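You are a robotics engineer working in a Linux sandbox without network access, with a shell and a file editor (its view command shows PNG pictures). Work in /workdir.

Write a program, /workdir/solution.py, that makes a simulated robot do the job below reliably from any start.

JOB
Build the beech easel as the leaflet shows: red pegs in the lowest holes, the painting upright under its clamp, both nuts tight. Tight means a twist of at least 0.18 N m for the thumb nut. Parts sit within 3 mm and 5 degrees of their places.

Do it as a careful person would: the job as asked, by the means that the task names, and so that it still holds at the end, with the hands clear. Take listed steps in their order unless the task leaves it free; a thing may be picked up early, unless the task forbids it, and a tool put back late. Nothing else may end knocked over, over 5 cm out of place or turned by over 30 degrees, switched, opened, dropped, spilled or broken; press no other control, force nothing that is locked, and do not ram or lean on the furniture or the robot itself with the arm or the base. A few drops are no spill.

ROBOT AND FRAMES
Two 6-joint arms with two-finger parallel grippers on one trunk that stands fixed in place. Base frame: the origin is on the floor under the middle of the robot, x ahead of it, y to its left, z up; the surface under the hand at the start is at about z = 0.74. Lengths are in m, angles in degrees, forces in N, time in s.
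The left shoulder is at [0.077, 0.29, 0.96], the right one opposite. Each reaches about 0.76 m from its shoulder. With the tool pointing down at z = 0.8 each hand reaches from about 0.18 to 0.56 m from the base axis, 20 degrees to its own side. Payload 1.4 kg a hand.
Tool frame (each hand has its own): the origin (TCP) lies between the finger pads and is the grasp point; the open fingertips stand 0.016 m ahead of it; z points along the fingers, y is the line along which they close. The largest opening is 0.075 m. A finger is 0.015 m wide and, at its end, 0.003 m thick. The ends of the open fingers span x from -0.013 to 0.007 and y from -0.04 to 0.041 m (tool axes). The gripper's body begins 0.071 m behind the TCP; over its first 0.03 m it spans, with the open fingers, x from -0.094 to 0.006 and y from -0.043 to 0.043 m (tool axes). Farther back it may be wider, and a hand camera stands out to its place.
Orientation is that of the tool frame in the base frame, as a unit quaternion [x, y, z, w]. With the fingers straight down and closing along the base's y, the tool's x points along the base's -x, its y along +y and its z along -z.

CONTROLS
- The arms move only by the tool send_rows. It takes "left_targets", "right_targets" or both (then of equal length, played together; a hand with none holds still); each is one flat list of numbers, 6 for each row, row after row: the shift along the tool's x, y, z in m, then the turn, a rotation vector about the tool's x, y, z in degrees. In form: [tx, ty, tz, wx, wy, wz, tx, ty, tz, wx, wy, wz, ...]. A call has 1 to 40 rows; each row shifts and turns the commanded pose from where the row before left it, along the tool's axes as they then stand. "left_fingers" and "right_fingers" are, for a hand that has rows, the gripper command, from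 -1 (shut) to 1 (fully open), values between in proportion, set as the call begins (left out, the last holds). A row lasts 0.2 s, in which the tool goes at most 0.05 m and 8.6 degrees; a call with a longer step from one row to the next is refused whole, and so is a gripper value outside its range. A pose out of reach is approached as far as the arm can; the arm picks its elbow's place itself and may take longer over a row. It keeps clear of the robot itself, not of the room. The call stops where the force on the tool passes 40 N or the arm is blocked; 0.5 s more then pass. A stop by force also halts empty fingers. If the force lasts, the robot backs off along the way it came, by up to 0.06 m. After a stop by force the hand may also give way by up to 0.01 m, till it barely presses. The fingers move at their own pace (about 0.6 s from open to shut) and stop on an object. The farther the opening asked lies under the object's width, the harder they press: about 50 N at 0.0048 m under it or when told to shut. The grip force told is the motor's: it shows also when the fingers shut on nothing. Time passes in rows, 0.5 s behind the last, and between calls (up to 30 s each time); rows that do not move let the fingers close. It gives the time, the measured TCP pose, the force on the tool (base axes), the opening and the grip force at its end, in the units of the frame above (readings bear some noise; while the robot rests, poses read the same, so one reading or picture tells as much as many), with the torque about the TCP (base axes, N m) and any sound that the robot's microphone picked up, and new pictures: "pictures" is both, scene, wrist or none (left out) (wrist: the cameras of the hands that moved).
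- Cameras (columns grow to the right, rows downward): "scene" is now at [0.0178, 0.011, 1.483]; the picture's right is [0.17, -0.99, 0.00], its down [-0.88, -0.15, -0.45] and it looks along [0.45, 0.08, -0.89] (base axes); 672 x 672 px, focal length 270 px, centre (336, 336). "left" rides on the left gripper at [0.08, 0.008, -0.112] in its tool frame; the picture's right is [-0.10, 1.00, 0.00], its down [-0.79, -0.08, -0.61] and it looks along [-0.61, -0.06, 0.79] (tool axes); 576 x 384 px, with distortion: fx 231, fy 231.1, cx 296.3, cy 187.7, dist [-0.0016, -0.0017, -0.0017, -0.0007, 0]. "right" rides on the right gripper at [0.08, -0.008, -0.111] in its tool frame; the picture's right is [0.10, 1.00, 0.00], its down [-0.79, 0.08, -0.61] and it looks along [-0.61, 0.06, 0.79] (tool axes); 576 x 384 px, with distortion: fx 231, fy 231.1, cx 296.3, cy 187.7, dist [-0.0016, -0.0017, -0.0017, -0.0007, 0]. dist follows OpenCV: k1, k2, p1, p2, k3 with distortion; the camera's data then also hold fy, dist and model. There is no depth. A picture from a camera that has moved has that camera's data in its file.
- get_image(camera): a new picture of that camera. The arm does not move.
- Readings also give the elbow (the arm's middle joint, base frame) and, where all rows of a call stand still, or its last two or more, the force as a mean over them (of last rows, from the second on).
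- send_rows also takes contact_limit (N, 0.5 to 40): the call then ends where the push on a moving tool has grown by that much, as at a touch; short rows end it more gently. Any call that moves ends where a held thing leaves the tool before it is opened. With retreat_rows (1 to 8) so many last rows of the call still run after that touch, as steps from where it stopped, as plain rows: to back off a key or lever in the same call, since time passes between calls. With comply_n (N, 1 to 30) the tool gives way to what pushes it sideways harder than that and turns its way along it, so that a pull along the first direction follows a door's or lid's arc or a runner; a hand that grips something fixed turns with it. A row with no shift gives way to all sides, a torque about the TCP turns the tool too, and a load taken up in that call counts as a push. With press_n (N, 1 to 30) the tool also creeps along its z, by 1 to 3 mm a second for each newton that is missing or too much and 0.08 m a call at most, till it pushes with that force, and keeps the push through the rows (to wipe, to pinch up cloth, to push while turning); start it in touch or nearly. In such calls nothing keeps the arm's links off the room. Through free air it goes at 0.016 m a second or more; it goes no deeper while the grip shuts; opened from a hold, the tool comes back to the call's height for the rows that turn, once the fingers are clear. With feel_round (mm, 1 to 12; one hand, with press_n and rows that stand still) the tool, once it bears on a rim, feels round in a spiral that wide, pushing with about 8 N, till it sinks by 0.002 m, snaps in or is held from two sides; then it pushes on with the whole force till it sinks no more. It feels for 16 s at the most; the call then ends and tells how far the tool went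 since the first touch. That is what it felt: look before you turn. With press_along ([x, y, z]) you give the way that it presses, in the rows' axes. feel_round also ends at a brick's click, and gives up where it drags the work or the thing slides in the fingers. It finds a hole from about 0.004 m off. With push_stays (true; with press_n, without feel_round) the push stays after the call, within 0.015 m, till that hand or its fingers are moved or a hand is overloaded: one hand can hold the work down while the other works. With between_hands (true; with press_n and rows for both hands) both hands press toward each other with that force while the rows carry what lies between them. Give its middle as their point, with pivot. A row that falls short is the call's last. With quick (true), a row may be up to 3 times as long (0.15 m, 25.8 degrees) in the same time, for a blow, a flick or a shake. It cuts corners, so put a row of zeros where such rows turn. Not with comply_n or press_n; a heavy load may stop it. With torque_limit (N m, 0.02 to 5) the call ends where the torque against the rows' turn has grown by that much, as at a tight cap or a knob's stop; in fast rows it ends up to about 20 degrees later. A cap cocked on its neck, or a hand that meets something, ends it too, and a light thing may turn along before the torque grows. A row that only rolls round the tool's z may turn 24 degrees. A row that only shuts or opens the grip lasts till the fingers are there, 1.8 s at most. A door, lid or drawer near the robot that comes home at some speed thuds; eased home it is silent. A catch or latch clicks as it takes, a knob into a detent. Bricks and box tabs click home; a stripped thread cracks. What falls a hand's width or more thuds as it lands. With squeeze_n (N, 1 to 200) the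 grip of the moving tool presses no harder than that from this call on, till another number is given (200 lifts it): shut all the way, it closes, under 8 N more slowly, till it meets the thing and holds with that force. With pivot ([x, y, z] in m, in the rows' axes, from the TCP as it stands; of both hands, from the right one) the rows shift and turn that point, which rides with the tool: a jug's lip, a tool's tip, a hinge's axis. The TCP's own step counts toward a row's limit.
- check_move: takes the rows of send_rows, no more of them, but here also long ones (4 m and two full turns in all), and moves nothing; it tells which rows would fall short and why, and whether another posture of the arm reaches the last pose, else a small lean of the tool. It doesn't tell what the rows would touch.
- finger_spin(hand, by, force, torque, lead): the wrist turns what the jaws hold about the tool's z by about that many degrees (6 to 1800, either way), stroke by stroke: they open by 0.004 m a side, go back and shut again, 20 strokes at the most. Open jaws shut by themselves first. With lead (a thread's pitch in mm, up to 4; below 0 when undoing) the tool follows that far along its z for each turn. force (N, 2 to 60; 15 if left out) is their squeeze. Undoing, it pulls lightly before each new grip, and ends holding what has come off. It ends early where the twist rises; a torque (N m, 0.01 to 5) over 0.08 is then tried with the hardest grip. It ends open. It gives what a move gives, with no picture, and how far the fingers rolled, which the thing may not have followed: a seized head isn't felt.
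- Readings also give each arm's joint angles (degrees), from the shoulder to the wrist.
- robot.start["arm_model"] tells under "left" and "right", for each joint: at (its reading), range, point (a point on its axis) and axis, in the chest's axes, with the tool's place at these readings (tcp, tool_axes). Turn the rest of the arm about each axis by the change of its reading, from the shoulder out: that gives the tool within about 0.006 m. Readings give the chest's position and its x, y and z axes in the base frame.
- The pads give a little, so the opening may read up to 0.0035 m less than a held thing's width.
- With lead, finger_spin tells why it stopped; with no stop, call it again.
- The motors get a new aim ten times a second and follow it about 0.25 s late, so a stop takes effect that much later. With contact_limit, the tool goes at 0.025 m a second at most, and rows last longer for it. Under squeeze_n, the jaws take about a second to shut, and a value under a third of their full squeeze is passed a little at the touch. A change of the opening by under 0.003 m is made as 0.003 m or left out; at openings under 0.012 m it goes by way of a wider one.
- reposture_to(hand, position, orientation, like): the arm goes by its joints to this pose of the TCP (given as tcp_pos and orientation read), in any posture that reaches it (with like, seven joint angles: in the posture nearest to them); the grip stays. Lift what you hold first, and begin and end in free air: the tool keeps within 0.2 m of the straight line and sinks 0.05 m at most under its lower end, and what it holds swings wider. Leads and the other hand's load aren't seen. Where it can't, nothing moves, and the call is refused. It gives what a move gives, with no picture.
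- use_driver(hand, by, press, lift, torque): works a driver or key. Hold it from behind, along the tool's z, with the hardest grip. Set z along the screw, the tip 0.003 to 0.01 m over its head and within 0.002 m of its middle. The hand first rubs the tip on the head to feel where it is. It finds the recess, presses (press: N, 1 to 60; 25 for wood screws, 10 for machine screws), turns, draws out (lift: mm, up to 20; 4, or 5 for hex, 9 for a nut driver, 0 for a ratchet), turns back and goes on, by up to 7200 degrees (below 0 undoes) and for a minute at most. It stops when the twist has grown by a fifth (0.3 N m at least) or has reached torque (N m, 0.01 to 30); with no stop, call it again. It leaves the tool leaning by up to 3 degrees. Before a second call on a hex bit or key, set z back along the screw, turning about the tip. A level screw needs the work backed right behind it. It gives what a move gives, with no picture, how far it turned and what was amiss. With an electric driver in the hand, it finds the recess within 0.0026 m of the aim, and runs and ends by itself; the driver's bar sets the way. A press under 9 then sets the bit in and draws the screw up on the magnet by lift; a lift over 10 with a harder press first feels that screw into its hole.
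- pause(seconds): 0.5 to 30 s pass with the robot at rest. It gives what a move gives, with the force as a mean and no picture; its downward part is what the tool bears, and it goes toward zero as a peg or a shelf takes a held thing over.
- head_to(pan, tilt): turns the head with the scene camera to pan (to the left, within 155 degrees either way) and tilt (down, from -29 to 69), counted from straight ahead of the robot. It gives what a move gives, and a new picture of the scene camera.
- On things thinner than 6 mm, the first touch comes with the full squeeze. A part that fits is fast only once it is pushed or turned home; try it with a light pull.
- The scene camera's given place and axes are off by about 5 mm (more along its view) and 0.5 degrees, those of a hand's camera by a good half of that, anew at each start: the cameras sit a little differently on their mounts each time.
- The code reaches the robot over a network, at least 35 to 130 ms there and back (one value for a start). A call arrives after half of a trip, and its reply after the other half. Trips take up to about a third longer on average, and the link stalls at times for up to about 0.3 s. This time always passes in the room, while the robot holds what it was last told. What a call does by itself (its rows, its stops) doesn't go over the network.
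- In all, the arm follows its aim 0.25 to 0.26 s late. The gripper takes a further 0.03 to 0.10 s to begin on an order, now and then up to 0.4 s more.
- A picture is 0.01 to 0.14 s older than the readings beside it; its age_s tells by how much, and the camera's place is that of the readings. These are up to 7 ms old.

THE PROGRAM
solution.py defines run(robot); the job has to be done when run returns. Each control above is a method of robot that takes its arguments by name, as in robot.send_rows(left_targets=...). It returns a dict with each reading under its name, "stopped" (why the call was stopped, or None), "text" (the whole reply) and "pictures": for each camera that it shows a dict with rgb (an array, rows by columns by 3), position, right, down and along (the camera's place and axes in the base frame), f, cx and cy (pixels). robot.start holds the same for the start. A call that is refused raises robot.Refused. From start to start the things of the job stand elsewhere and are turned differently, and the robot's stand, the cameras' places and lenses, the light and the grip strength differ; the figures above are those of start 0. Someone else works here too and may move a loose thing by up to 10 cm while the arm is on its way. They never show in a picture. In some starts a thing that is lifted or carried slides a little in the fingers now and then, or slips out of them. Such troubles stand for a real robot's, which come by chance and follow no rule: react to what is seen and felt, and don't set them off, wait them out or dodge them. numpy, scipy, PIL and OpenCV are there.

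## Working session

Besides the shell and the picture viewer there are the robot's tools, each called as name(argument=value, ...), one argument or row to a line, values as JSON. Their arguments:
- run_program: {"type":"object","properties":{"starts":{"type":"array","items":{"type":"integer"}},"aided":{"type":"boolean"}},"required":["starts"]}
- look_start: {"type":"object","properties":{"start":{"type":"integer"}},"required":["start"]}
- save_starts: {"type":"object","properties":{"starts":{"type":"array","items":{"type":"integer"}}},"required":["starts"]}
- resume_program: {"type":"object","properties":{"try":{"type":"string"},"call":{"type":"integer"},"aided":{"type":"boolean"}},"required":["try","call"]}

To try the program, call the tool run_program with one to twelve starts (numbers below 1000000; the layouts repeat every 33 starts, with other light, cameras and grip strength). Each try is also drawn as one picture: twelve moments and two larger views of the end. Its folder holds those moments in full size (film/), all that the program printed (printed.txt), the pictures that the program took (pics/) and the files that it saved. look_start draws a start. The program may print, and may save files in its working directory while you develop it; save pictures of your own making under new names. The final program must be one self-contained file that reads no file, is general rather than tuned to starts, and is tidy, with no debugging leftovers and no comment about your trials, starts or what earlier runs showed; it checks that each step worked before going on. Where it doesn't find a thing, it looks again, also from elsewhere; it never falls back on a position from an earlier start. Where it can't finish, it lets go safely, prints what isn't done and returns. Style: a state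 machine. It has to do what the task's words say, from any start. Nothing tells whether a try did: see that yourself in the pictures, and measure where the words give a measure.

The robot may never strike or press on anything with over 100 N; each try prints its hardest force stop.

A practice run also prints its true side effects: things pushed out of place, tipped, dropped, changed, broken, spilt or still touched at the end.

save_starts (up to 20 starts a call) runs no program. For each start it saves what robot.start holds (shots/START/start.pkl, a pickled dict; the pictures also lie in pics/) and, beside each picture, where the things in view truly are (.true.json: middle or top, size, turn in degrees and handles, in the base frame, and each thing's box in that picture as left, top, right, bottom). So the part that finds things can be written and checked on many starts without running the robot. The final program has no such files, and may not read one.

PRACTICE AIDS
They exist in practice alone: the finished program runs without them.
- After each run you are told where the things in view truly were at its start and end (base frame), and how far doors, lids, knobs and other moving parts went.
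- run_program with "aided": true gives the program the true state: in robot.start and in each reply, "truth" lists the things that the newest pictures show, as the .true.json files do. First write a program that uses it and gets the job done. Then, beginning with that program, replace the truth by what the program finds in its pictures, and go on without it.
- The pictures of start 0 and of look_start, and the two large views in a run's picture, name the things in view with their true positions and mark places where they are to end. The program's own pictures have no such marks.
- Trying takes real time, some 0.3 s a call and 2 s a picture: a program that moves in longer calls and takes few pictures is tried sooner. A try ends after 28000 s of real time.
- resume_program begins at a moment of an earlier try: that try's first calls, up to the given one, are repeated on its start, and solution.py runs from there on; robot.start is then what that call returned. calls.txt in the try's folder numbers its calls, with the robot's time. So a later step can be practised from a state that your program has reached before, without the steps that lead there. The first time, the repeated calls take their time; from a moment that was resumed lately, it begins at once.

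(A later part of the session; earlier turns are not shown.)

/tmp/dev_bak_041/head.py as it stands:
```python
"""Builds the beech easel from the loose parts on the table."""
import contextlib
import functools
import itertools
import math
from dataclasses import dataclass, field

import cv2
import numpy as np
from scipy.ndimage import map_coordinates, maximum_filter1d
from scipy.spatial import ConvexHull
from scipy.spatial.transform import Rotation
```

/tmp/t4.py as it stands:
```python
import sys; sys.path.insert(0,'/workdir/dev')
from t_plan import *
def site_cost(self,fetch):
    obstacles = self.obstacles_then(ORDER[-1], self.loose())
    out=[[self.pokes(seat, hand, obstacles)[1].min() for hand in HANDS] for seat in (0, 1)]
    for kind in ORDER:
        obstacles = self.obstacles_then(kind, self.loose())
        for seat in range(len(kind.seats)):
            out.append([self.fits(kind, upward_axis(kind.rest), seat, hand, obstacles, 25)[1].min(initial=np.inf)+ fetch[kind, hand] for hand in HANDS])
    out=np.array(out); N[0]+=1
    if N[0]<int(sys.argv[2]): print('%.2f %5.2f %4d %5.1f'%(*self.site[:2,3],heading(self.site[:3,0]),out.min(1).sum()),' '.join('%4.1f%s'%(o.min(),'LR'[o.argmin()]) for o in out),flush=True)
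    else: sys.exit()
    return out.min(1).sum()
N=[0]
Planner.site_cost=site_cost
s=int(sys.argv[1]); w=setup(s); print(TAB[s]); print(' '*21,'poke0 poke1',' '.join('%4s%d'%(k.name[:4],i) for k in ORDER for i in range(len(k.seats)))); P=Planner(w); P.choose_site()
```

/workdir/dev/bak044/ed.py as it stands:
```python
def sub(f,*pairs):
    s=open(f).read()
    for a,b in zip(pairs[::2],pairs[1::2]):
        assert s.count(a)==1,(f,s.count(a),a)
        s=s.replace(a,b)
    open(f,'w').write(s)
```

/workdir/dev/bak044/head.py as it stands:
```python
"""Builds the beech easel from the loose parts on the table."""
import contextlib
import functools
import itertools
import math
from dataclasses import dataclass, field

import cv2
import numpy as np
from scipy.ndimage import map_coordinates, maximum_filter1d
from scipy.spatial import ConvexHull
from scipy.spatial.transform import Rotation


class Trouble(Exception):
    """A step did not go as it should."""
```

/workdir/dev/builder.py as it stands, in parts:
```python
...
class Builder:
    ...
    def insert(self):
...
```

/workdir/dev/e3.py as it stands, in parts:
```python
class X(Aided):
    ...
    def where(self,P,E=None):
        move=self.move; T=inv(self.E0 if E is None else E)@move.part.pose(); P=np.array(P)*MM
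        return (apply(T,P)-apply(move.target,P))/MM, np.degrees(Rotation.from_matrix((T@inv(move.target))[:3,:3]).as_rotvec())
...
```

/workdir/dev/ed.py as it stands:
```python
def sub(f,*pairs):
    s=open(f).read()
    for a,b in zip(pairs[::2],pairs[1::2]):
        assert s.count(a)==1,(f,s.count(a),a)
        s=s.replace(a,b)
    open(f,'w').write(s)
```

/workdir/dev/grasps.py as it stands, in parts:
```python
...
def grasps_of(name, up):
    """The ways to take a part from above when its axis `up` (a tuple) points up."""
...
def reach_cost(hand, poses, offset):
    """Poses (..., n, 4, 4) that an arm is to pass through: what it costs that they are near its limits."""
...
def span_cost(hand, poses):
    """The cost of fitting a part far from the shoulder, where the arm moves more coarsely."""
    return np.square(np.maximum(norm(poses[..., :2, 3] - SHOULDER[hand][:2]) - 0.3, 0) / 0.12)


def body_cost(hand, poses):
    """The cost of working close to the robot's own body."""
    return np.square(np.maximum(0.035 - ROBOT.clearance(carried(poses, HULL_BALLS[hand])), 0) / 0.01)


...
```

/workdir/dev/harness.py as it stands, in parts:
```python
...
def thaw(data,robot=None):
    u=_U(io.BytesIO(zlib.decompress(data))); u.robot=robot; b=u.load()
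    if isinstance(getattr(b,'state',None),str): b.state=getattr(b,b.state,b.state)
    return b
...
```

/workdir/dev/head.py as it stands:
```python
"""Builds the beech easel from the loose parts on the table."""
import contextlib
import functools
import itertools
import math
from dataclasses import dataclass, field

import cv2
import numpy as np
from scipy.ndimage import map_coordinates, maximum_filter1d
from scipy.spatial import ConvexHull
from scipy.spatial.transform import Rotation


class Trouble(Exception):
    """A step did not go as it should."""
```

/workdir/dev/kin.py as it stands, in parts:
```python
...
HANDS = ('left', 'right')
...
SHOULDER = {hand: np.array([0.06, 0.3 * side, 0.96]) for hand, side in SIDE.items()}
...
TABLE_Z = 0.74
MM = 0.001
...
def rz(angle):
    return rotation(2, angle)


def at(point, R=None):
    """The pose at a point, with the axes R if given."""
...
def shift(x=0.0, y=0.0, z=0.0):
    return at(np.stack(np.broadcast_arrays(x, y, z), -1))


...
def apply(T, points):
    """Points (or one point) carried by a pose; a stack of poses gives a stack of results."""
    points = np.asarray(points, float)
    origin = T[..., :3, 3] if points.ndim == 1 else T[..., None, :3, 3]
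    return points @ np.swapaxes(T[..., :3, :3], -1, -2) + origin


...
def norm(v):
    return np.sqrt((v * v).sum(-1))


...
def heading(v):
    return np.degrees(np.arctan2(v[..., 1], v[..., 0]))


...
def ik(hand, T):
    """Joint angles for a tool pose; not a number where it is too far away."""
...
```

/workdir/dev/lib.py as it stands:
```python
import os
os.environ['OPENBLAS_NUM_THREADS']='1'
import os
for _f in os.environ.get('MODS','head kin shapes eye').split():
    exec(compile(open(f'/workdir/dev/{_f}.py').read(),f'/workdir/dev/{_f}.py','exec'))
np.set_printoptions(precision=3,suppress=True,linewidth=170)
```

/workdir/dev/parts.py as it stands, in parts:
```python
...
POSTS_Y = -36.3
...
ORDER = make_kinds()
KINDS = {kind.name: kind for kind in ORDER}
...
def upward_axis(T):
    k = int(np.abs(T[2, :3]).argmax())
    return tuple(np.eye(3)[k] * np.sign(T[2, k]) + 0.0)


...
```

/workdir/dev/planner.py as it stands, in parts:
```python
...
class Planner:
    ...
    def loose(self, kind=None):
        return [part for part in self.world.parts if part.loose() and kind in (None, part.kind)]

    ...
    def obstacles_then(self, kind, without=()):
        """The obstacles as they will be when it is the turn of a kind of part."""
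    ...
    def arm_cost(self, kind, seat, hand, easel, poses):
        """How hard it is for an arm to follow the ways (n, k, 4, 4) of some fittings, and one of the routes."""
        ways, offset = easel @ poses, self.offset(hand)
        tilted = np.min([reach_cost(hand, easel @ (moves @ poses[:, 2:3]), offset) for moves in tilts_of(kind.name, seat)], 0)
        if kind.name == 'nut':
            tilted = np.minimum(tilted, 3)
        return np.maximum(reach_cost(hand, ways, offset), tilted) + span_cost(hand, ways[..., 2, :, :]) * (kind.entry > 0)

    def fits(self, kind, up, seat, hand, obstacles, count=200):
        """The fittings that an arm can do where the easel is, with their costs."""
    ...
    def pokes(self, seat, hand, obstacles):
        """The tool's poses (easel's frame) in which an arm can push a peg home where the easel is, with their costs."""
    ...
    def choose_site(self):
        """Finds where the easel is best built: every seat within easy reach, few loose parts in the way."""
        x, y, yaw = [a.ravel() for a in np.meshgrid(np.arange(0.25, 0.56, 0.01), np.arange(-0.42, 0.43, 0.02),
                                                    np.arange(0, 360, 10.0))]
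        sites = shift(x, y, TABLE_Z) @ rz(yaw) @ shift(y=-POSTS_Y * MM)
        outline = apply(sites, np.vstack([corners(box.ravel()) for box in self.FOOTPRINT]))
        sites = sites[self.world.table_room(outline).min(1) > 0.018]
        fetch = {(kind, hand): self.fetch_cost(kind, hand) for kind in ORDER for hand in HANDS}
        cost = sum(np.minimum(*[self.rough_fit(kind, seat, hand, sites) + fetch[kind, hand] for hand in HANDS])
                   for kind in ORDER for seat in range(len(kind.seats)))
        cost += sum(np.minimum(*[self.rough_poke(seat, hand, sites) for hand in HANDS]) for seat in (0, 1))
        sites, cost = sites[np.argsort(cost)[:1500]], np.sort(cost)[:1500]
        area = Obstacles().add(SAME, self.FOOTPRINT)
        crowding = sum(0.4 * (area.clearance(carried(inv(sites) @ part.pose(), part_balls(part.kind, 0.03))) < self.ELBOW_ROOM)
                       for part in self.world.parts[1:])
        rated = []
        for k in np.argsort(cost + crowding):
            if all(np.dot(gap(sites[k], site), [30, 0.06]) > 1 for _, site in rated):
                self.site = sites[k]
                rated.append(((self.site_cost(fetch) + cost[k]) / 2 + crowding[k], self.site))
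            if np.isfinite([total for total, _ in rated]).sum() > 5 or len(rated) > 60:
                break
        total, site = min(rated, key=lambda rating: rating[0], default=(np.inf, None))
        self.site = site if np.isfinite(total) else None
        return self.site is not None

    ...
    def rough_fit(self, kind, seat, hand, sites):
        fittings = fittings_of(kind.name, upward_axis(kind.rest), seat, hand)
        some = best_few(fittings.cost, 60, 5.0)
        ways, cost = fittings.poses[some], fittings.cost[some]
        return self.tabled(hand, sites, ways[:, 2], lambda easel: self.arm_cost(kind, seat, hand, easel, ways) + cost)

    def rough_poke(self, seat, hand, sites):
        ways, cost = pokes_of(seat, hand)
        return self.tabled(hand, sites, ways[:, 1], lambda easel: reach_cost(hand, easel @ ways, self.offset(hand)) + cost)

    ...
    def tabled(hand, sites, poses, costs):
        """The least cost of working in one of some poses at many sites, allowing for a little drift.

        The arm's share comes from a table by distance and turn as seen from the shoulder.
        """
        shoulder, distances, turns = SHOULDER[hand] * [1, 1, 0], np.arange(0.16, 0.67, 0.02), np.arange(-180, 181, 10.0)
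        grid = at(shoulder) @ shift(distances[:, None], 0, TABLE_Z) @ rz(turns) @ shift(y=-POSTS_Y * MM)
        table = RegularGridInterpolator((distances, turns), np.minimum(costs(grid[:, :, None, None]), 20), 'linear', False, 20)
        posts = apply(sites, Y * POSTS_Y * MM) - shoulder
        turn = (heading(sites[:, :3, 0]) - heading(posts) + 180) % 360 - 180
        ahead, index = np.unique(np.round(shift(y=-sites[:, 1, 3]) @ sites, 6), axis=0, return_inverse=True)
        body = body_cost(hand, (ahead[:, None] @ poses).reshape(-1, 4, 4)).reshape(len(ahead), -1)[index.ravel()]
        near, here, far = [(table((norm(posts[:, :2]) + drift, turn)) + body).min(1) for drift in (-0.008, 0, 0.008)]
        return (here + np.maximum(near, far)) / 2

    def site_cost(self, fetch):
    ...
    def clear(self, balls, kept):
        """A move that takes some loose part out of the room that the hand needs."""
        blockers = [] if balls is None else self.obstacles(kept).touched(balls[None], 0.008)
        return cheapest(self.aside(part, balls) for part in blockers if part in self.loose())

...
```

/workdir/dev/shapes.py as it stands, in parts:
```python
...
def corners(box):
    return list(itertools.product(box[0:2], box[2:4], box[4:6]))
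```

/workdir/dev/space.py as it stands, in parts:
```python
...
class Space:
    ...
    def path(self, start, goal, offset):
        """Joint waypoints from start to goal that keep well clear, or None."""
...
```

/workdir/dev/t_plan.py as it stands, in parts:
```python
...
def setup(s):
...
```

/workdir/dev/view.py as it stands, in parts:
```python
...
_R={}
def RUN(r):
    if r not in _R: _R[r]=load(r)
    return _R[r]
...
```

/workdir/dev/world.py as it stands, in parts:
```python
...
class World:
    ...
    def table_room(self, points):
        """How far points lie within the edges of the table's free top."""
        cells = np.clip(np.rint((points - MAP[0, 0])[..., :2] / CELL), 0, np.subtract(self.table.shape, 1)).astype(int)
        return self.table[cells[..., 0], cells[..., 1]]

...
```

```bash
cd /workdir/dev; python3 - <<'EOF'
from ed import sub
sub('head.py','from scipy.ndimage import map_coordinates, maximum_filter1d','from scipy.interpolate import RegularGridInterpolator\nfrom scipy.ndimage import maximum_filter1d')
EOF
time python3 /tmp/t4.py 5 16 & python3 /tmp/t4.py 16 12 > /tmp/o2; wait; cat /tmp/o2
```

```text
(np.float64(0.19499999999999995), np.float64(0.8899999999999997), np.float64(-0.5649999999999997), np.float64(0.6200000000000013))
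                      poke0 poke1 sill0 foot0 foot1 dipp0 upri0 upri1  peg0  peg1 ledg0 pain0 clam0 head0  nut0  nut1  cup0
0.47  0.28 -120  39.3  0.0L  2.6L  0.0L  2.6L  2.0L  1.4L  0.9L  1.0L  5.4L  5.8L  6.0L  1.2L  1.2L  0.7L  4.6L  3.6L  0.3L
0.47  0.32  -59  39.3  2.2R  0.0R  0.0L  2.0L  2.6L  1.4L  1.0L  0.9L  5.8L  5.4L  6.0L  1.2L  1.2L  0.7L  3.8L  4.7L  0.3L
0.47 -0.28  -59  40.7  2.6R  0.0R  0.0R  1.8R  2.3R  1.4R  1.3R  1.2R  6.3R  5.9R  5.5R  1.7R  0.7R  1.2R  3.8R  4.7R  0.3R
0.47 -0.32 -120  40.0  0.0L  2.2L  0.0R  2.3R  1.8R  1.4R  1.2R  1.3R  5.9R  6.3R  5.5R  1.7R  0.7R  1.2R  4.6R  3.6R  0.3R
0.46  0.38  -50  38.0  2.6L  0.0R  0.0L  2.0L  2.5L  1.4L  1.1L  0.9L  6.1L  5.4L  6.0L  1.2L  1.1L  0.6L  2.2L  4.7L  0.3L
0.46  0.35 -109  37.6  0.0L  2.6L  0.0L  2.5L  2.0L  1.4L  0.8L  1.2L  5.4L  5.8L  6.1L  1.2L  1.2L  0.6L  4.5L  2.2L  0.3L
(np.float64(0.18999999999999995), np.float64(0.7499999999999997), np.float64(-0.6649999999999998), np.float64(0.5150000000000013))
                      poke0 poke1 sill0 foot0 foot1 dipp0 upri0 upri1  peg0  peg1 ledg0 pain0 clam0 head0  nut0  nut1  cup0
0.46  0.28 -120  37.3  0.0L  2.6L  0.0L  2.2L  1.7L  1.9L  0.8L  1.2L  5.3L  6.2L  5.5L  1.2L  1.1L  0.5L  4.4L  1.9L  0.8L
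0.47  0.32  -59  39.3  2.2R  0.0R  0.0L  1.8L  2.3L  1.9L  1.0L  0.9L  5.8L  5.4L  5.5L  1.2L  1.2L  0.7L  3.8L  4.7L  0.8L
0.47 -0.32 -120  39.0  0.0L  2.2L  0.0R  2.3R  1.8R  1.4R  0.9R  1.0R  5.7R  6.0R  5.5R  1.7R  0.7R  1.2R  4.6R  3.6R  0.3R
0.46 -0.28  -59  37.7  2.6R  0.0R  0.0R  1.7R  2.2R  1.4R  1.2R  0.8R  6.4R  5.6R  5.5R  1.7R  0.6R  1.0R  2.2R  4.6R  0.3R
0.46  0.38  -50  38.0  2.6L  0.0R  0.0L  1.7L  2.3L  1.9L  1.1L  0.9L  6.1L  5.4L  5.5L  1.2L  1.1L  0.6L  2.2L  4.7L  0.8L
0.46  0.35 -109  37.6  0.0L  2.6L  0.0L  2.2L  1.7L  1.9L  0.8L  1.2L  5.4L  5.8L  5.6L  1.2L  1.2L  0.6L  4.5L  2.2L  0.8L
real	0m26.356s
user	0m23.980s
sys	0m2.011s
```

```bash
cd /workdir/dev; cat > /tmp/t5.py <<'EOF'
import sys; sys.path.insert(0,'/workdir/dev')
from t_plan import *
w=setup(5); P=Planner(w)
def detail(site):
    P.site=site; print('site',site[:2,3],heading(site[:3,0]))
    for kind in ORDER[1:]:
        obstacles=P.obstacles_then(kind,P.loose())
        for seat in range(len(kind.seats)):
            up=upward_axis(kind.rest); o=[]
            for hand in HANDS:
                f,c=P.fits(kind,up,seat,hand,obstacles,25)
                if np.isfinite(c).any(): o.append((c.min(),hand,f,c.argmin()))
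            if not o: print(kind.name,'none'); continue
            c,hand,f,k=min(o,key=lambda v:v[0]); W=site@f.poses[k]; q=ik(hand,W[2])
            print('  %-8s%d %s %.1f own %.1f reach %.1f arm %.1f span %.1f body %.1f'%(kind.name[:8],seat,hand[0],c,f.cost[k],reach_cost(hand,W,np.zeros(6)),P.arm_cost(kind,seat,hand,site,f.poses[k:k+1])[0],span_cost(hand,W[2]),body_cost(hand,W[2:3])[0]),'grip',(grasps_of(kind.name,up).poses[f.grasp[k]][:3,3]*1000).round(),'z',f.poses[k,2,:3,2].round(1),'q',q.round())
detail(shift(0.46,0.35,TABLE_Z)@rz(-110)); detail(shift(0.28,0.2,TABLE_Z)@rz(80))
EOF
python3 /tmp/t5.py; cat > /tmp/t6.py <<'EOF'
import sys; sys.path.insert(0,'/workdir/dev')
from view import *; from view import _R
for s in (0,4,5,15,16,17,18,19,20,21,22,23):
    r='044_start%d'%s; M=RUN(r)['marks']; k=[k for k in M if k[1]=='choose']
    if k:
        S=thaw(M[k[0]]).planner.site; print(s,S[:2,3],heading(S[:3,0]).round(),end=' | ')
    _R.clear()
EOF
python3 /tmp/t6.py
```

```text
site [0.46 0.35] -110.0
  foot    0 l 2.2 own 1.6 reach 0.0 arm 0.6 span 0.6 body 0.0 grip [ 0.  4. 21.] z [ 0.  0. -1.] q [-14.  48.  89.  43.  90. -34.]
  foot    1 l 1.7 own 1.6 reach 0.0 arm 0.1 span 0.1 body 0.0 grip [ 0.  4. 21.] z [ 0.  0. -1.] q [  0.  39. 106.  35.  90. -20.]
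  dipper r0 l 1.4 own 1.3 reach 0.0 arm 0.0 span 0.0 body 0.0 grip [32.  0. 32.] z [-0.3  0.  -1. ] q [-12.  20. 132.  20. 103.  57.]
  upright 0 l 0.8 own 0.2 reach 0.0 arm 0.6 span 0.6 body 0.0 grip [ 0. -8. 66.] z [ 0.   1.  -0.2] q [-37.  35. 148. -75.  35. -15.]
  upright 1 l 1.2 own 0.9 reach 0.2 arm 0.3 span 0.1 body 0.0 grip [ 0. -8. 69.] z [ 0.   0.9 -0.4] q [-15.  11. 162. -53.  59. -17.]
  peg     0 l 5.3 own 4.2 reach 0.0 arm 0.5 span 0.5 body 0.0 grip [  0. -19.  11.] z [ 0.5  0.7 -0.5] q [-40.  49.  93.  47.  30. -45.]
  peg     1 l 6.1 own 4.1 reach 0.7 arm 0.7 span 0.0 body 0.0 grip [  0. -19.  11.] z [-0.5  0.6 -0.5] q [ 17.  23. 162. -56. 121. -35.]
  ledge   0 l 5.5 own 5.1 reach 0.0 arm 0.1 span 0.1 body 0.0 grip [ 80. -10.  18.] z [-0.8  0.  -0.6] q [ 19.  24. 123.  32. 140.  89.]
  painting0 l 1.2 own 0.7 reach 0.0 arm 0.2 span 0.2 body 0.0 grip [  4.   0. 103.] z [-0.4  0.  -0.9] q [ -6.  12. 105.  51. 112.  61.]
  clamp   0 l 0.6 own 0.3 reach 0.0 arm 0.3 span 0.3 body 0.0 grip [  3. -10.  24.] z [-0.3  0.  -0.9] q [ -8.  16.  97.  58. 108.  61.]
  head rai0 l 0.5 own 0.2 reach 0.0 arm 0.4 span 0.3 body 0.0 grip [ 2.  0. 20.] z [-0.3  0.  -1. ] q [   3.   13.   92.   70.  104. -107.]
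  nut     0 l 4.4 own 0.6 reach 1.1 arm 3.7 span 0.7 body 0.0 grip [ 0.  2. 23.] z [-0.2  0.1 -1. ] q [-16.  26.  67.  74.  96.  23.]
  nut     1 l 2.0 own 0.2 reach 1.5 arm 1.6 span 0.1 body 0.0 grip [ 0.  2. 23.] z [-0.2  0.  -1. ] q [-4. 17. 79. 80. 99. 66.]
  cup     0 l 0.3 own 0.3 reach 0.0 arm 0.0 span 0.0 body 0.0 grip [ 0. -3. 32.] z [ 0.1  0.3 -0.9] q [-41.  16. 144.  15.  71. 105.]
site [0.28 0.2 ] 80.0
  foot    0 l 0.0 own 0.0 reach 0.0 arm 0.0 span 0.0 body 0.0 grip [ 0. 12. 21.] z [ 0.  0. -1.] q [ 30.  33. 117.  31.  90.  20.]
  foot    1 l 0.0 own 0.0 reach 0.0 arm 0.0 span 0.0 body 0.0 grip [ 0. 21. 21.] z [ 0.  0. -1.] q [ 11.  28. 125.  27.  90.   1.]
  dipper r0 l 1.5 own 1.3 reach 0.0 arm 0.2 span 0.2 body 0.0 grip [32.  0. 32.] z [-0.3  0.  -1. ] q [ 14.  31. 113.  34.  75. -85.]
  upright 0 l 8.7 own 8.7 reach 0.0 arm 0.0 span 0.0 body 0.1 grip [  0.  -8. 184.] z [-0.  -0.8 -0.6] q [ 47. -29. 146.  15. 120.  24.]
upright none
  peg     0 l 2.5 own 1.2 reach 0.3 arm 0.3 span 0.0 body 0.0 grip [  0. -13.  11.] z [ 0.7  0.  -0.7] q [ 45.  56.  79.  75. 125.  45.]
  peg     1 l 1.5 own 1.2 reach 0.0 arm 0.0 span 0.0 body 0.0 grip [  0. -14.  11.] z [-0.7  0.1 -0.7] q [ -8.  46.  98.  60.  50. -29.]
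  ledge   0 r 7.5 own 5.4 reach 0.0 arm 2.1 span 2.1 body 0.0 grip [-89. -10.  18.] z [ 0.8  0.  -0.6] q [ 53.  31. 119. -16.  69. -18.]
  painting0 l 1.0 own 0.7 reach 0.0 arm 0.0 span 0.0 body 0.0 grip [  4.   0. 103.] z [-0.4  0.  -0.9] q [ 15.   6. 113.  59.  65. -84.]
  clamp   0 l 0.8 own 0.2 reach 0.5 arm 0.5 span 0.0 body 0.0 grip [ -7. -10.  24.] z [-0.3  0.  -1. ] q [ 23.   3. 111.  62.  75. -76.]
  head rai0 l 0.7 own 0.2 reach 0.5 arm 0.5 span 0.0 body 0.0 grip [-7.  0. 20.] z [-0.3  0.  -1. ] q [  6.   0. 107.  74.  75.  86.]
  nut     0 l 1.2 own 0.2 reach 0.9 arm 0.9 span 0.0 body 0.0 grip [ 0.  1. 22.] z [ 0.  -0.1 -1. ] q [29.  8. 90. 79. 94. 49.]
  nut     1 l 1.0 own 0.1 reach 0.8 arm 0.8 span 0.0 body 0.0 grip [ 0.  1. 22.] z [ 0.1 -0.  -1. ] q [ 6.  2. 96. 78. 94. 56.]
  cup     0 l 1.8 own 0.6 reach 0.3 arm 0.8 span 0.5 body 0.0 grip [ 0. -2. 32.] z [ 0.1  0.2 -1. ] q [20. 61. 61. 73. 91. -5.]
0 [ 0.304 -0.114] 80.0 | 4 [ 0.294 -0.134] 80.0 | 5 [ 0.264 -0.134] 80.0 | 15 [ 0.264 -0.134] 80.0 | 16 [ 0.264 -0.134] 80.0 | 17 [0.458 0.217] -130.0 | 18 [ 0.264 -0.134] 80.0 | 19 [ 0.458 -0.383] -130.0 | 20 [ 0.274 -0.134] 80.0 | 21 [0.274 0.1  ] 90.0 | 22 [ 0.266 -0.148] 70.0 | 23 [ 0.344 -0.134] 80.0 | 
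```

```bash
cd /workdir/dev; cat > /tmp/t7.py <<'EOF'
import sys; sys.path.insert(0,'/workdir/dev')
from t_plan import *
w=setup(5); self=P=Planner(w)
x, y, yaw = [a.ravel() for a in np.meshgrid(np.arange(0.25, 0.56, 0.01), np.arange(0, 0.43, 0.02), np.arange(0, 360, 10.0))]
sites = shift(x, y, TABLE_Z) @ rz(yaw) @ shift(y=-POSTS_Y * MM)
outline = apply(sites, np.vstack([corners(box.ravel()) for box in self.FOOTPRINT]))
ok=self.world.table_room(outline).min(1) > 0.018; sites=sites[ok]; yaw=yaw[ok]; y=y[ok]
cost = sum(np.minimum(*[self.rough_fit(kind, seat, hand, sites) for hand in HANDS]) for kind in ORDER for seat in range(len(kind.seats)))
cost += sum(np.minimum(*[self.rough_poke(seat, hand, sites) for hand in HANDS]) for seat in (0, 1))
print(' '*26,'poke0 poke1',' '.join('%4s%d'%(k.name[:4],i) for k in ORDER for i in range(len(k.seats))))
for Y_ in range(int(sys.argv[1]),360,20):
  for lim in (1,0.21):
    c=np.where((yaw==Y_)&(y<lim),cost,np.inf); k=c.argmin()
    if c[k]>75 or lim==1 and y[k]<0.21: continue
    self.site=sites[k]
    obstacles = self.obstacles_then(ORDER[-1], self.loose())
    out=[[self.pokes(seat, hand, obstacles)[1].min() for hand in HANDS] for seat in (0, 1)]
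    for kind in ORDER:
        obstacles = self.obstacles_then(kind, self.loose())
        for seat in range(len(kind.seats)):
            out.append([self.fits(kind, upward_axis(kind.rest), seat, hand, obstacles, 25)[1].min(initial=np.inf) for hand in HANDS])
    out=np.array(out)
    print('%.2f %5.2f %4d %4.1f %5.1f'%(*self.site[:2,3],Y_,c[k],out.min(1).sum()),' '.join('%4.1f%s'%(o.min(),'LR'[o.argmin()]) for o in out),flush=True)
EOF
python3 /tmp/t7.py 0 > /tmp/o1 & python3 /tmp/t7.py 10 > /tmp/o2; wait; head -1 /tmp/o1; cat /tmp/o1 /tmp/o2 | grep -v poke | sort -k3 -n
```

```text
                           poke0 poke1 sill0 foot0 foot1 dipp0 upri0 upri1  peg0  peg1 ledg0 pain0 clam0 head0  nut0  nut1  cup0
0.43  0.24    0 57.2   inf  0.0R  0.0R  0.0L  0.1L  1.3L  1.8L  1.5L  2.5L  1.6L  infL  infL  1.5L  0.6L  0.6L  1.6L  5.4L  1.4L
0.44  0.26    0 53.0   inf  0.0R  0.0R  0.0L  0.1L  1.4L  1.8L  1.9L  2.8L  1.6L  infL  infL  1.6L  0.7L  0.6L  1.7L  5.6L  1.4L
0.37  0.24   10 58.5   inf  0.0R  0.0R  0.0L  0.0L  0.5L  1.5L  0.9L  1.3L  2.6L  infL  infL  1.1L  0.2L  0.2L  1.1L  3.9L  1.0L
0.43  0.34   10 51.9   inf  0.0R  2.3L  0.0L  0.1L  1.3L  1.7L  1.9L  3.4L  1.6L  infL  infL  1.5L  0.6L  0.6L  1.6L  5.4L  1.2L
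0.36  0.27   20 54.8   inf  0.1R  0.1R  0.0L  0.0L  0.3L  1.5L  0.9L  1.1L  3.2L  infL  infL  1.0L  0.1L  0.1L  1.0L  3.7L  0.8L
0.41  0.21   20 55.1   inf  0.3R  0.2R  0.0L  0.1L  1.1L  2.2L  0.6L  1.7L  1.7L  infL  infL  1.6L  0.7L  0.6L  1.8L  4.8L  3.9L
0.39  0.17   30 56.5   inf  0.3R  1.4R  0.0L  0.2L  1.0L  2.6L  0.6L  1.1L  1.9L  infL  8.1R  1.7L  1.0L  0.8L  3.0L  4.7L  4.0R
0.39  0.45   30 55.3   inf  0.6L  2.3L  0.0L  0.0L  1.1L  1.6L  1.9L  3.0L  1.5L  infL  infL  1.4L  0.5L  0.5L  1.4L  5.2L  1.1L
0.36  0.15   40 57.0   inf  0.4R  2.3R  0.0L  0.2L  0.6L  2.6L  1.4L  0.7L  1.9L  infL  8.9R  1.5L  1.3L  0.8L  3.5L  4.0L  3.6R
0.30  0.04   50 51.2   inf  1.3R  2.2R  0.0L  0.3R  0.5L  2.0R  2.8R  1.1L  3.4R  5.9L  infL  1.8L  1.0R  1.0R  3.2R  4.1L  1.6R
0.29  0.02   60 55.7  34.1  1.0R  3.2R  0.0L  0.2R  0.5L  1.9R  4.2R  1.4L  2.5R  2.6L  5.8R  1.7R  0.8R  0.7R  2.2R  4.0L  1.5R
0.32  0.01   70 64.1   inf  3.4R  infL  0.0L  0.3R  0.6L  2.5R  7.9R  1.0L  1.9R  2.5L  5.5R  2.1R  1.1R  1.1R  3.7R  4.5L  3.5R
0.33  0.11  100 72.4   inf  infL  infL  0.0L  0.6L  0.1L  2.1L  1.1L  3.1L  4.6R  1.6L  5.4L  1.4L  0.5L  0.5L  4.5L  1.6L  4.5L
0.32  0.05  110 63.0   inf  infL  3.1L  0.0L  1.1L  0.1L  2.0L  1.6R  7.6L  3.8R  1.6L  5.4L  1.5L  0.6L  0.5L  5.0L  1.7L  3.1L
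0.30  0.00  120 55.2  41.9  4.5L  0.8L  0.0L  0.7R  0.1L  1.9L  1.1R 11.1L  3.4R  2.1L  5.4L  1.6L  0.7L  0.6L  4.4R  1.9L  1.5L
0.29 -0.02  130 57.0   inf  2.2L  0.9L  0.0L  0.6R  0.2L  1.7L  1.0R  2.6L  4.7R  4.1L  infL  1.6L  0.7L  0.7L  4.1R  2.2L  1.2L
0.36  0.17  140 55.1   inf  infL  2.0L  0.0L  0.5L  0.0L  1.5L  1.4L  1.1L  infL  1.5L  7.4L  1.1L  0.2L  0.2L  4.1L  1.2L  0.9L
0.37  0.15  150 54.7   inf  2.2L  0.6L  0.0L  0.8L  0.0L  1.5L  2.9L  1.9L  infL  1.5L  infL  1.2L  0.3L  0.3L  4.5L  1.3L  0.8L
0.41  0.13  160 59.5   inf  1.3L  0.7L  0.0L  1.4L  0.1L  1.6L  5.6L  2.3L  infL  1.5L  infL  1.5L  0.6L  0.6L  5.5L  1.8L  1.0L
0.41  0.21  160 55.0   inf  2.2L  0.6L  0.0L  1.0L  0.0L  1.6L  3.1L  1.9L  infL  1.5L  infL  1.3L  0.4L  0.4L  4.9L  1.4L  1.0L
0.43  0.12  170 57.1   inf  1.0L  0.7L  0.0L  1.8L  0.2L  1.7L  3.3L  2.3L  infL  1.6L  infL  1.7L  0.8L  0.8L  6.5L  2.5L  1.0L
0.43  0.26  170 54.1   inf  2.3L  1.0L  0.0L  1.3L  0.1L  1.7L  3.4L  1.9L  infL  1.6L  infL  1.5L  0.6L  0.6L  5.6L  1.6L  1.2L
0.44  0.12  180 54.9   inf  0.5L  1.0L  0.0L  1.8L  0.3L  1.6L  2.5L  1.0L  infL  1.8L  infL  1.6L  0.8L  0.8L  6.4L  2.4L  0.8L
0.46  0.14  190 54.2   inf  0.4L  0.4L  0.0L  1.9L  0.9L  1.5L  2.5L  1.1L  infL  2.1L  7.0L  1.6L  0.8L  0.9L  6.4L  3.2L  0.7L
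0.46  0.18  190 53.2   inf  0.4L  0.9L  0.0L  1.6L  0.3L  1.5L  2.4L  1.0L  infL  2.0L  6.9L  1.5L  0.7L  0.8L  5.7L  2.2L  0.7L
0.45  0.11  200 58.3   inf  0.0L  1.2L  0.0L  3.1L  1.9L  1.5L  2.0L  0.6L  infL  5.5R  8.8R  1.6L  1.0L  1.1L  5.8L  3.8L  0.5L
0.45  0.27  200 48.7   inf  0.4L  0.4L  0.0L  1.2L  0.2L  1.4L  2.1L  0.9L  infL  3.0L  infL  1.3L  0.5L  0.6L  5.4L  1.6L  0.6L
0.44  0.09  210 50.4  43.6  0.0L  2.6L  0.0L  2.7L  1.9L  1.4L  1.3L  0.6L  5.8L  6.0R  8.0R  1.5L  1.0L  1.1L  5.4L  3.8L  0.3L
0.44  0.13  220 40.9  39.4  0.0L  3.4L  0.0L  2.4L  1.8L  1.4L  1.0L  0.9L  5.5L  5.8R  5.6L  1.3L  0.9L  0.8L  4.6L  3.7L  0.3L
0.46  0.18  230 42.0  39.3  0.0L  2.6L  0.0L  2.3L  1.8L  1.4L  1.0L  1.2L  5.4L  5.5L  6.7L  1.3L  0.9L  0.8L  4.5L  3.7L  0.3L
0.46  0.22  230 38.9  36.2  0.0L  2.6L  0.0L  2.3L  1.7L  1.4L  0.9L  1.1L  5.4L  6.1L  5.5L  1.2L  0.6L  0.6L  4.5L  2.1L  0.3L
0.46  0.16  240 46.4   inf  0.4L  infL  0.0L  2.2L  1.9L  1.4L  1.0L  1.3L  5.3L  5.0L  8.6R  1.3L  2.5L  2.2L  4.5L  4.0L  0.3L
0.46  0.28  240 36.4  35.8  0.0L  2.6L  0.0L  2.2L  1.7L  1.4L  0.8L  1.2L  5.3L  6.2L  5.5L  1.2L  0.6L  0.5L  4.4L  1.9L  0.3L
0.43 -0.01  250 47.9   inf  0.5R  infL  0.0L  2.7L  1.8R  1.7L  1.4L  1.6R  5.6L  2.6R  5.7R  2.2L  1.8R  1.8R  5.6L  4.5R  2.4L
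0.46  0.35  250 38.4  36.1  0.0L  2.6L  0.0L  2.2L  1.7L  1.4L  0.8L  1.2L  5.4L  5.8L  5.6L  1.2L  0.7L  0.6L  4.5L  2.2L  0.3L
0.45  0.11  260 48.0   inf  5.5R  infL  0.0L  1.9L  2.3L  1.4L  1.1L  1.1L  5.0L  4.4R  7.3R  1.4L  1.7L  1.5L  4.0L  4.8L  6.1L
0.46  0.41  260 40.5  37.9  0.0L  2.6L  0.0L  2.3L  1.8L  1.4L  0.9L  1.1L  5.4L  5.6L  5.7L  1.2L  0.7L  0.7L  4.5L  3.6L  0.3L
0.48  0.16  270 44.2  48.0  2.9R  1.4L  0.0L  2.0L  2.6L  1.4L  0.9L  1.3L  5.1L  5.6L  8.8R  1.5L  1.7L  1.5L  4.1L  5.5L  1.7L
0.48  0.17  280 39.9  40.5  1.8R  0.4L  0.0L  1.9L  2.7L  1.4L  0.7L  1.3L  5.2L  5.8L  5.6L  1.5L  1.1L  1.0L  4.0L  5.6L  0.4L
0.48  0.21  290 39.6  41.1  2.6R  0.0R  0.0L  1.9L  2.7L  1.4L  0.6L  1.3L  5.6L  5.8L  5.5L  1.5L  1.0L  1.2L  3.9L  5.6L  0.3L
0.48  0.23  290 38.1  40.2  2.6R  0.0R  0.0L  1.9L  2.6L  1.4L  0.7L  1.2L  5.5L  5.7L  5.5L  1.4L  1.0L  1.0L  3.9L  5.5L  0.3L
0.44  0.08  300 46.3  42.1  2.9L  0.4L  0.0L  0.9L  2.2L  1.7L  1.2L  2.5R  2.0L  6.6R  5.5L  1.9L  1.1L  1.3L  3.9L  7.0L  1.0L
0.47  0.32  300 36.5  37.8  2.2R  0.0R  0.0L  1.8L  2.3L  1.4L  1.0L  0.9L  5.8L  5.4L  5.5L  1.2L  0.7L  0.7L  3.8L  4.7L  0.3L
0.43  0.12  310 39.0   inf  infL  0.4R  0.0L  0.2L  1.5L  1.5L  1.0L  2.3L  3.2L  7.3R  5.4L  1.5L  0.7L  0.7L  2.0L  5.8L  0.7L
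0.46  0.38  310 38.1  36.5  2.6L  0.0R  0.0L  1.7L  2.3L  1.4L  1.1L  0.9L  6.1L  5.4L  5.5L  1.2L  0.6L  0.6L  2.2L  4.7L  0.3L
0.44  0.19  320 38.4  36.0  1.4L  0.0R  0.0L  0.1L  1.4L  1.4L  1.0L  2.2L  3.0L  9.4R  5.4L  1.4L  0.6L  0.6L  1.8L  5.7L  0.6L
0.45  0.21  330 40.6  37.7  0.1R  0.0R  0.0L  0.1L  1.5L  1.5L  2.2L  2.8L  2.3L 10.6R  5.5L  1.5L  0.6L  0.6L  1.9L  5.8L  0.8L
0.44  0.17  340 47.8   inf  0.1R  0.0R  0.0L  0.2L  1.8L  1.8L  2.4L  6.0R  2.0L 10.7R  infL  1.7L  0.8L  0.8L  3.5L  6.4L  1.4L
0.45  0.33  340 45.1   inf  0.0R  0.0R  0.0L  0.2L  1.2L  1.4L  0.9L  2.1L  3.0L  infL  5.5L  1.3L  0.5L  0.6L  1.7L  5.5L  0.6L
0.44  0.20  350 55.9   inf  0.0R  0.0R  0.0L  0.1L  1.6L  1.9L  2.0L  3.1L  1.6L  infL  infL  1.6L  0.7L  0.7L  2.0L  5.7L  1.5L
0.45  0.34  350 50.1   inf  0.0R  0.1R  0.0L  0.1L  1.3L  1.5L  2.1L  3.4L  2.0L  infL  infL  1.4L  0.5L  0.6L  1.6L  5.6L  0.7L
```

```bash
cd /workdir/dev; cat > /tmp/t8.py <<'EOF'
import sys; sys.path.insert(0,'/workdir/dev')
from t_plan import *
w=setup(5); self=P=Planner(w)
names=('upright','peg','ledge','nut')
def exact(site):
    self.site=site
    obstacles = self.obstacles_then(ORDER[-1], self.loose())
    out=[[self.pokes(seat, hand, obstacles)[1].min() for hand in HANDS] for seat in (0, 1)]
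    for kind in map(KINDS.get,names):
        obstacles = self.obstacles_then(kind, self.loose())
        for seat in range(len(kind.seats)):
            out.append([self.fits(kind, upward_axis(kind.rest), seat, hand, obstacles, 40)[1].min(initial=np.inf) for hand in HANDS])
    return np.array(out).min(1)
def cell(o):
    return '%3.0f%s'%(o.sum(),'kkuupplnn'[(o-[0,0,0,0,0,0,5,0,0]).argmax()]) if np.isfinite(o.sum()) else '%4s'%''.join(dict.fromkeys(c.upper() for c,v in zip('kkuupplnn',o) if v==np.inf))
if __name__=='__main__':
  for yaw in map(int,sys.argv[1:]):
    ys=np.arange(-0.06,0.15,0.025); print('yaw',yaw,' '.join('%4.0f'%(100*y) for y in ys))
    for x in np.arange(0.26,0.37,0.02): print('%.2f  '%x,' '.join(cell(exact(shift(x,y,TABLE_Z)@rz(yaw))) for y in ys),flush=True)
EOF
time python3 /tmp/t8.py 50 60 > /tmp/o1 & python3 /tmp/t8.py 55 65 > /tmp/o2; wait; cat /tmp/o1 /tmp/o2
```

```text
yaw 50   -6   -3   -1    2    4    6    9   12   14
0.26     PL   PL   PL   PL   PL    L    L    L    L
0.28     PL   PL    L    L    L    L    L    L    L
0.30     PL   PL   PL   PL    L    L    L    L    L
0.32      P    P    P    P    P    P    P    P    P
0.34      P    P    P    P    P    P    P   KP   KP
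0.36     KP   KP   KP   KP   KP   KP   KP   KP   KP
yaw 60   -6   -3   -1    2    4    6    9   12   14
0.26    34u  34u  35u    L    L    L    L    L    L
0.28    31p  30n  29n  30u  32u  32u  35u    K    K
0.30      K  35u  35u  36u    K    K    K    K    K
0.32     KP   KP    K    K    K    K    K    K    K
0.34     KP   KP   KP   KP   KP    K    K    K    K
0.36     KP   KP   KP   KP   KP   KP   KP   KP   KP
yaw 55   -6   -3   -1    2    4    6    9   12   14
0.26      L    L    L    L    L    L    L    L    L
0.28      L    L    L    L    L    L    L    L    L
0.30      P    P  29p  28n  29n  30n  30u  29u    K
0.32      P    P    P    P  34p    K    K    K    K
0.34     KP   KP   KP   KP   KP   KP   KP   KP   KP
0.36     KP   KP   KP   KP   KP   KP   KP   KP   KP
yaw 65   -6   -3   -1    2    4    6    9   12   14
0.26    35u  34u  36u  34u  35u  39u    K    K    K
0.28      K    K    K    K    K    K    K    K    K
0.30      K    K    K    K    K    K    K    K    K
0.32      K    K    K    K    K    K    K    K    K
0.34     KP   KP    K    K    K    K    K    K    K
0.36     KP   KP   KP   KP   KP    K    K    K    K
real	1m6.611s
user	0m55.390s
sys	0m9.519s
```

```bash
cd /workdir/dev; cat t_peg.py; python3 t_peg.py 044_start0 044_start4 044_start18 044_start21 2>&1 | tail -5
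```

```text
from view import *
import view,re
from PIL import Image,ImageDraw
im=Image.new('RGB',(1300,190*len(sys.argv[1:])),'white'); D=ImageDraw.Draw(im)
for row,r in enumerate(sys.argv[1:]):
    y0=190*row+170; D.text((2,y0-165),r,fill='black')
    for v in (0,3,6,9,12,15): D.line([(0,y0-9*v),(1300,y0-9*v)],fill=(220,220,220))
    marks=[(int(m[1]),int(m[2]),m[3],m[4]) for l in open(f'/workdir/runs/{r}/out.txt') for m in [re.match(r'#(\d+) (\d+)s (\w+) ?(\w*)',l)] if m]
    t0=[t for n,t,s,k in marks if k=='peg'][0]; X=lambda t:(t-t0)*0.7
    for n,t,s,k in marks:
        if s in('release','screw') and t>t0: D.line([(X(t),y0+3),(X(t),y0+(12 if s=='release' else 6))],fill='black'); 
        if s=='release' and t>t0: D.text((X(t),y0+8),k[:3],fill='black')
    tt=0
    for n,name,kw,rep in RUN(r)['log']:
        tt=rep.get('time_s',tt); truth=rep.get('truth')
        if not truth: continue
        S=[t for t in truth if t['name']=='easel upright' and t['centre'][2]>0.85]
        for t in truth:
            if t['name']=='ledge peg' and 0.78<t['centre'][2]<0.795 and len(S)==2:
                u=min(S,key=lambda u:norm(np.subtract(u['centre'],t['centre'])[:2])); d=norm(np.subtract(t['centre'],u['centre'])[:2])*1000-9
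                c='red' if u['centre'][1]>np.mean([x['centre'][1] for x in S]) else 'blue'
                if d<18: D.ellipse([X(tt)-2,y0-9*d-2,X(tt)+2,y0-9*d+2],fill=c)
    view._R.clear()
im.save('/tmp/a.png')
Traceback (most recent call last):
  File "/workdir/dev/t_peg.py", line 9, in <module>
    t0=[t for n,t,s,k in marks if k=='peg'][0]; X=lambda t:(t-t0)*0.7
       ~~~~~~~~~~~~~~~~~~~~~~~~~~~~~~~~~~~~^^^
IndexError: list index out of range
```

```bash
cd /workdir/dev; L=$(grep -l "^Done" ../runs/044_*/out.txt | sed 's/.*runs.//; s/.out.txt//'); echo $L; python3 t_peg.py $L & cat > /tmp/t9.py <<'EOF'
import sys; sys.path.insert(0,'/tmp')
from t8 import *
for az in map(int,sys.argv[1:]):
    ts=np.arange(-50,51,10); print('az',az,' '.join('%4d'%t for t in ts))
    for r in np.arange(0.38,0.51,0.02): print('%.2f  '%r,' '.join(cell(exact(at(SHOULDER['left']*[1,1,0])@rz(az)@shift(r,0,TABLE_Z)@rz(-90+t)@shift(y=-POSTS_Y*MM))) for t in ts),flush=True)
EOF
python3 /tmp/t9.py -15 > /tmp/o1; wait; cat /tmp/o1
```

```text
044_start0 044_start15 044_start20 044_start21 044_start23
az -15  -50  -40  -30  -20  -10    0   10   20   30   40   50
0.38     PL  29p  30p  33p    K  36k    K  37l  30p    P    P
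0.40      P  31p  30p  33p  35p  34p  36p  40l  31p  32p  36p
0.42      P  33p  31p  36p  36p  36p  38p    L  31p  32p  37p
0.44      P  36p  33n  38n  38n  38n  41l    L  33n  35p  38p
0.46      P    P  37n  40n  40n  41n    L    L  36n  41p  42p
0.48     PN    P  41n  44n  44n  46n    L    L  42n  45p  46p
0.50     PN   PN  46n  50n  49n    L    L    L    N    N    N
```

View /tmp/a.png

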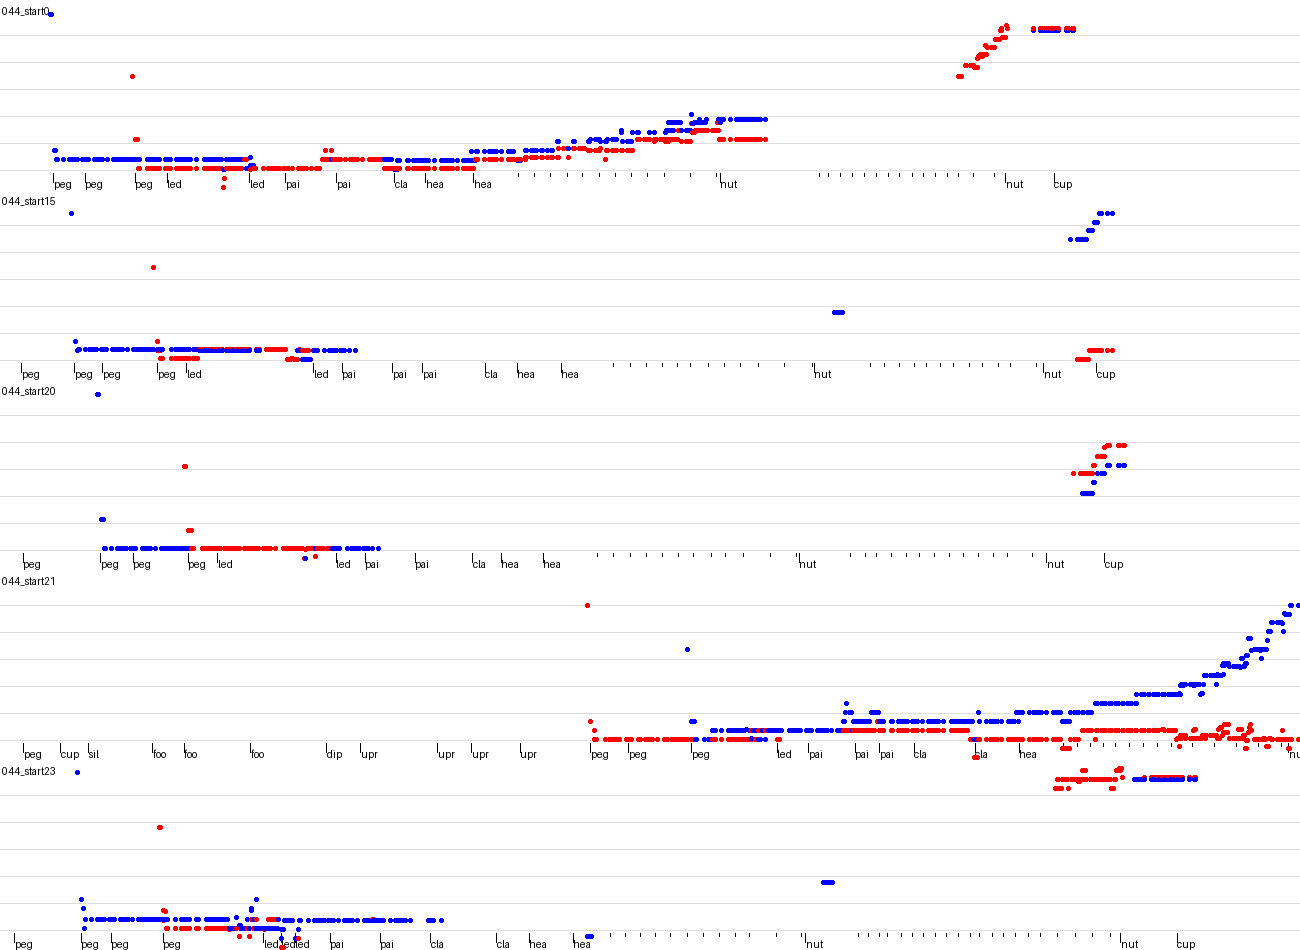

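```bash
cd /workdir/dev; python3 - <<'EOF'
from ed import sub
sub('planner.py','''        near, here, far = [(table((norm(posts[:, :2]) + drift, turn)) + body).min(1) for drift in (-0.008, 0, 0.008)]
        return (here + np.maximum(near, far)) / 2
''','''        here, *drifted = [(table((norm(posts[:, :2]) + out, np.clip(turn + round, -180, 180))) + body).min(1)
                          for out, round in ((0, 0), (-0.016, 0), (0.016, 0), (0, -5), (0, 5))]
        return (here + np.max(drifted, 0)) / 2
''','''                       for part in self.world.parts[1:])
        rated = []
''','''                       for part in self.world.parts[1:])
        afar = np.maximum(*[norm(apply(sites, Y * POSTS_Y * MM)[:, :2] - SHOULDER[hand][:2]) for hand in HANDS])
        crowding += np.square(np.maximum(afar - 0.64, 0) / 0.08)
        rated = []
''','''sum() > 5 or len(rated) > 60''','''sum() > 7 or len(rated) > 60''')
EOF
python3 t_plan.py 5:1 0:2 19:1 > /tmp/o1 2>&1 & python3 t_plan.py 16:1 22:3 1:1 > /tmp/o2 2>&1; wait; cat /tmp/o1 /tmp/o2
```

```text
5 site [ 0.45 -0.17] 50.0 36+39s 25 (leR) (nuR) (cuR) siR0 foR3 foR4 (diL) diR3 (upL) upR1 (upL) upR1 (peL) peR6 (peL) peL7 leR6 (paL) paR1 clR1 (heL) heR1 nuR2 nuR5 cuR0
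0 site [0.44 0.17] 50.0 28+27s 25 (upL) (peL) (peL) (heL) siL1 foL0 foL3 diL2 upL1 (upL) upL2 peL3 (peL) peR9 (leR) leL6 (paL) paL1 (clR) clL1 heL1 (nuR) nuL4 nuL8 cuR2
19 site [ 0.46 -0.17] 50.0 24+35s 28 (foR) (diR) (leR) (nuR) (siR rake) (siR) siR0 foR2 (foL) foR3 diR2 (upR) upR1 (upL) upR1 peR6 peL7 leR6 (paL) paR1 (clR rake) (clR tw) clR1 (heL) heR1 nuR3 nuR5 cuR1
16 site [ 0.45 -0.17] 50.0 38+49s 28 (diR) (leR) (cuR) siR0 (foL) foR2 (foR) foR2 diR2 (upL) upR1 (upL) upR1 (peL) peR6 (peL) peL7 leR6 (paL) paR1 (clR) clR1 (heL) heR1 nuR2 (nuR) nuR5 cuR0
22 site [ 0.45 -0.17] 50.0 33+43s 26 (foR) (leR) siR0 foR2 foR3 (diR) diR2 (upL) upR1 (upL) upR1 (peL) peR6 (peL) peL7 leR6 (paL) paR1 (clR) clR0 (heL) heR1 nuR0 (nuR) nuR3 cuR0
1 site [0.44 0.17] 50.0 33+32s 24 (foL) (upL) (peL) (nuL) siL0 foL0 foL2 (diL) diL3 upL2 upL2 peL3 (peL) peR9 (leR) leL6 paL2 (clR) clL1 heL1 nuL4 (nuR) nuL6 cuL1
```

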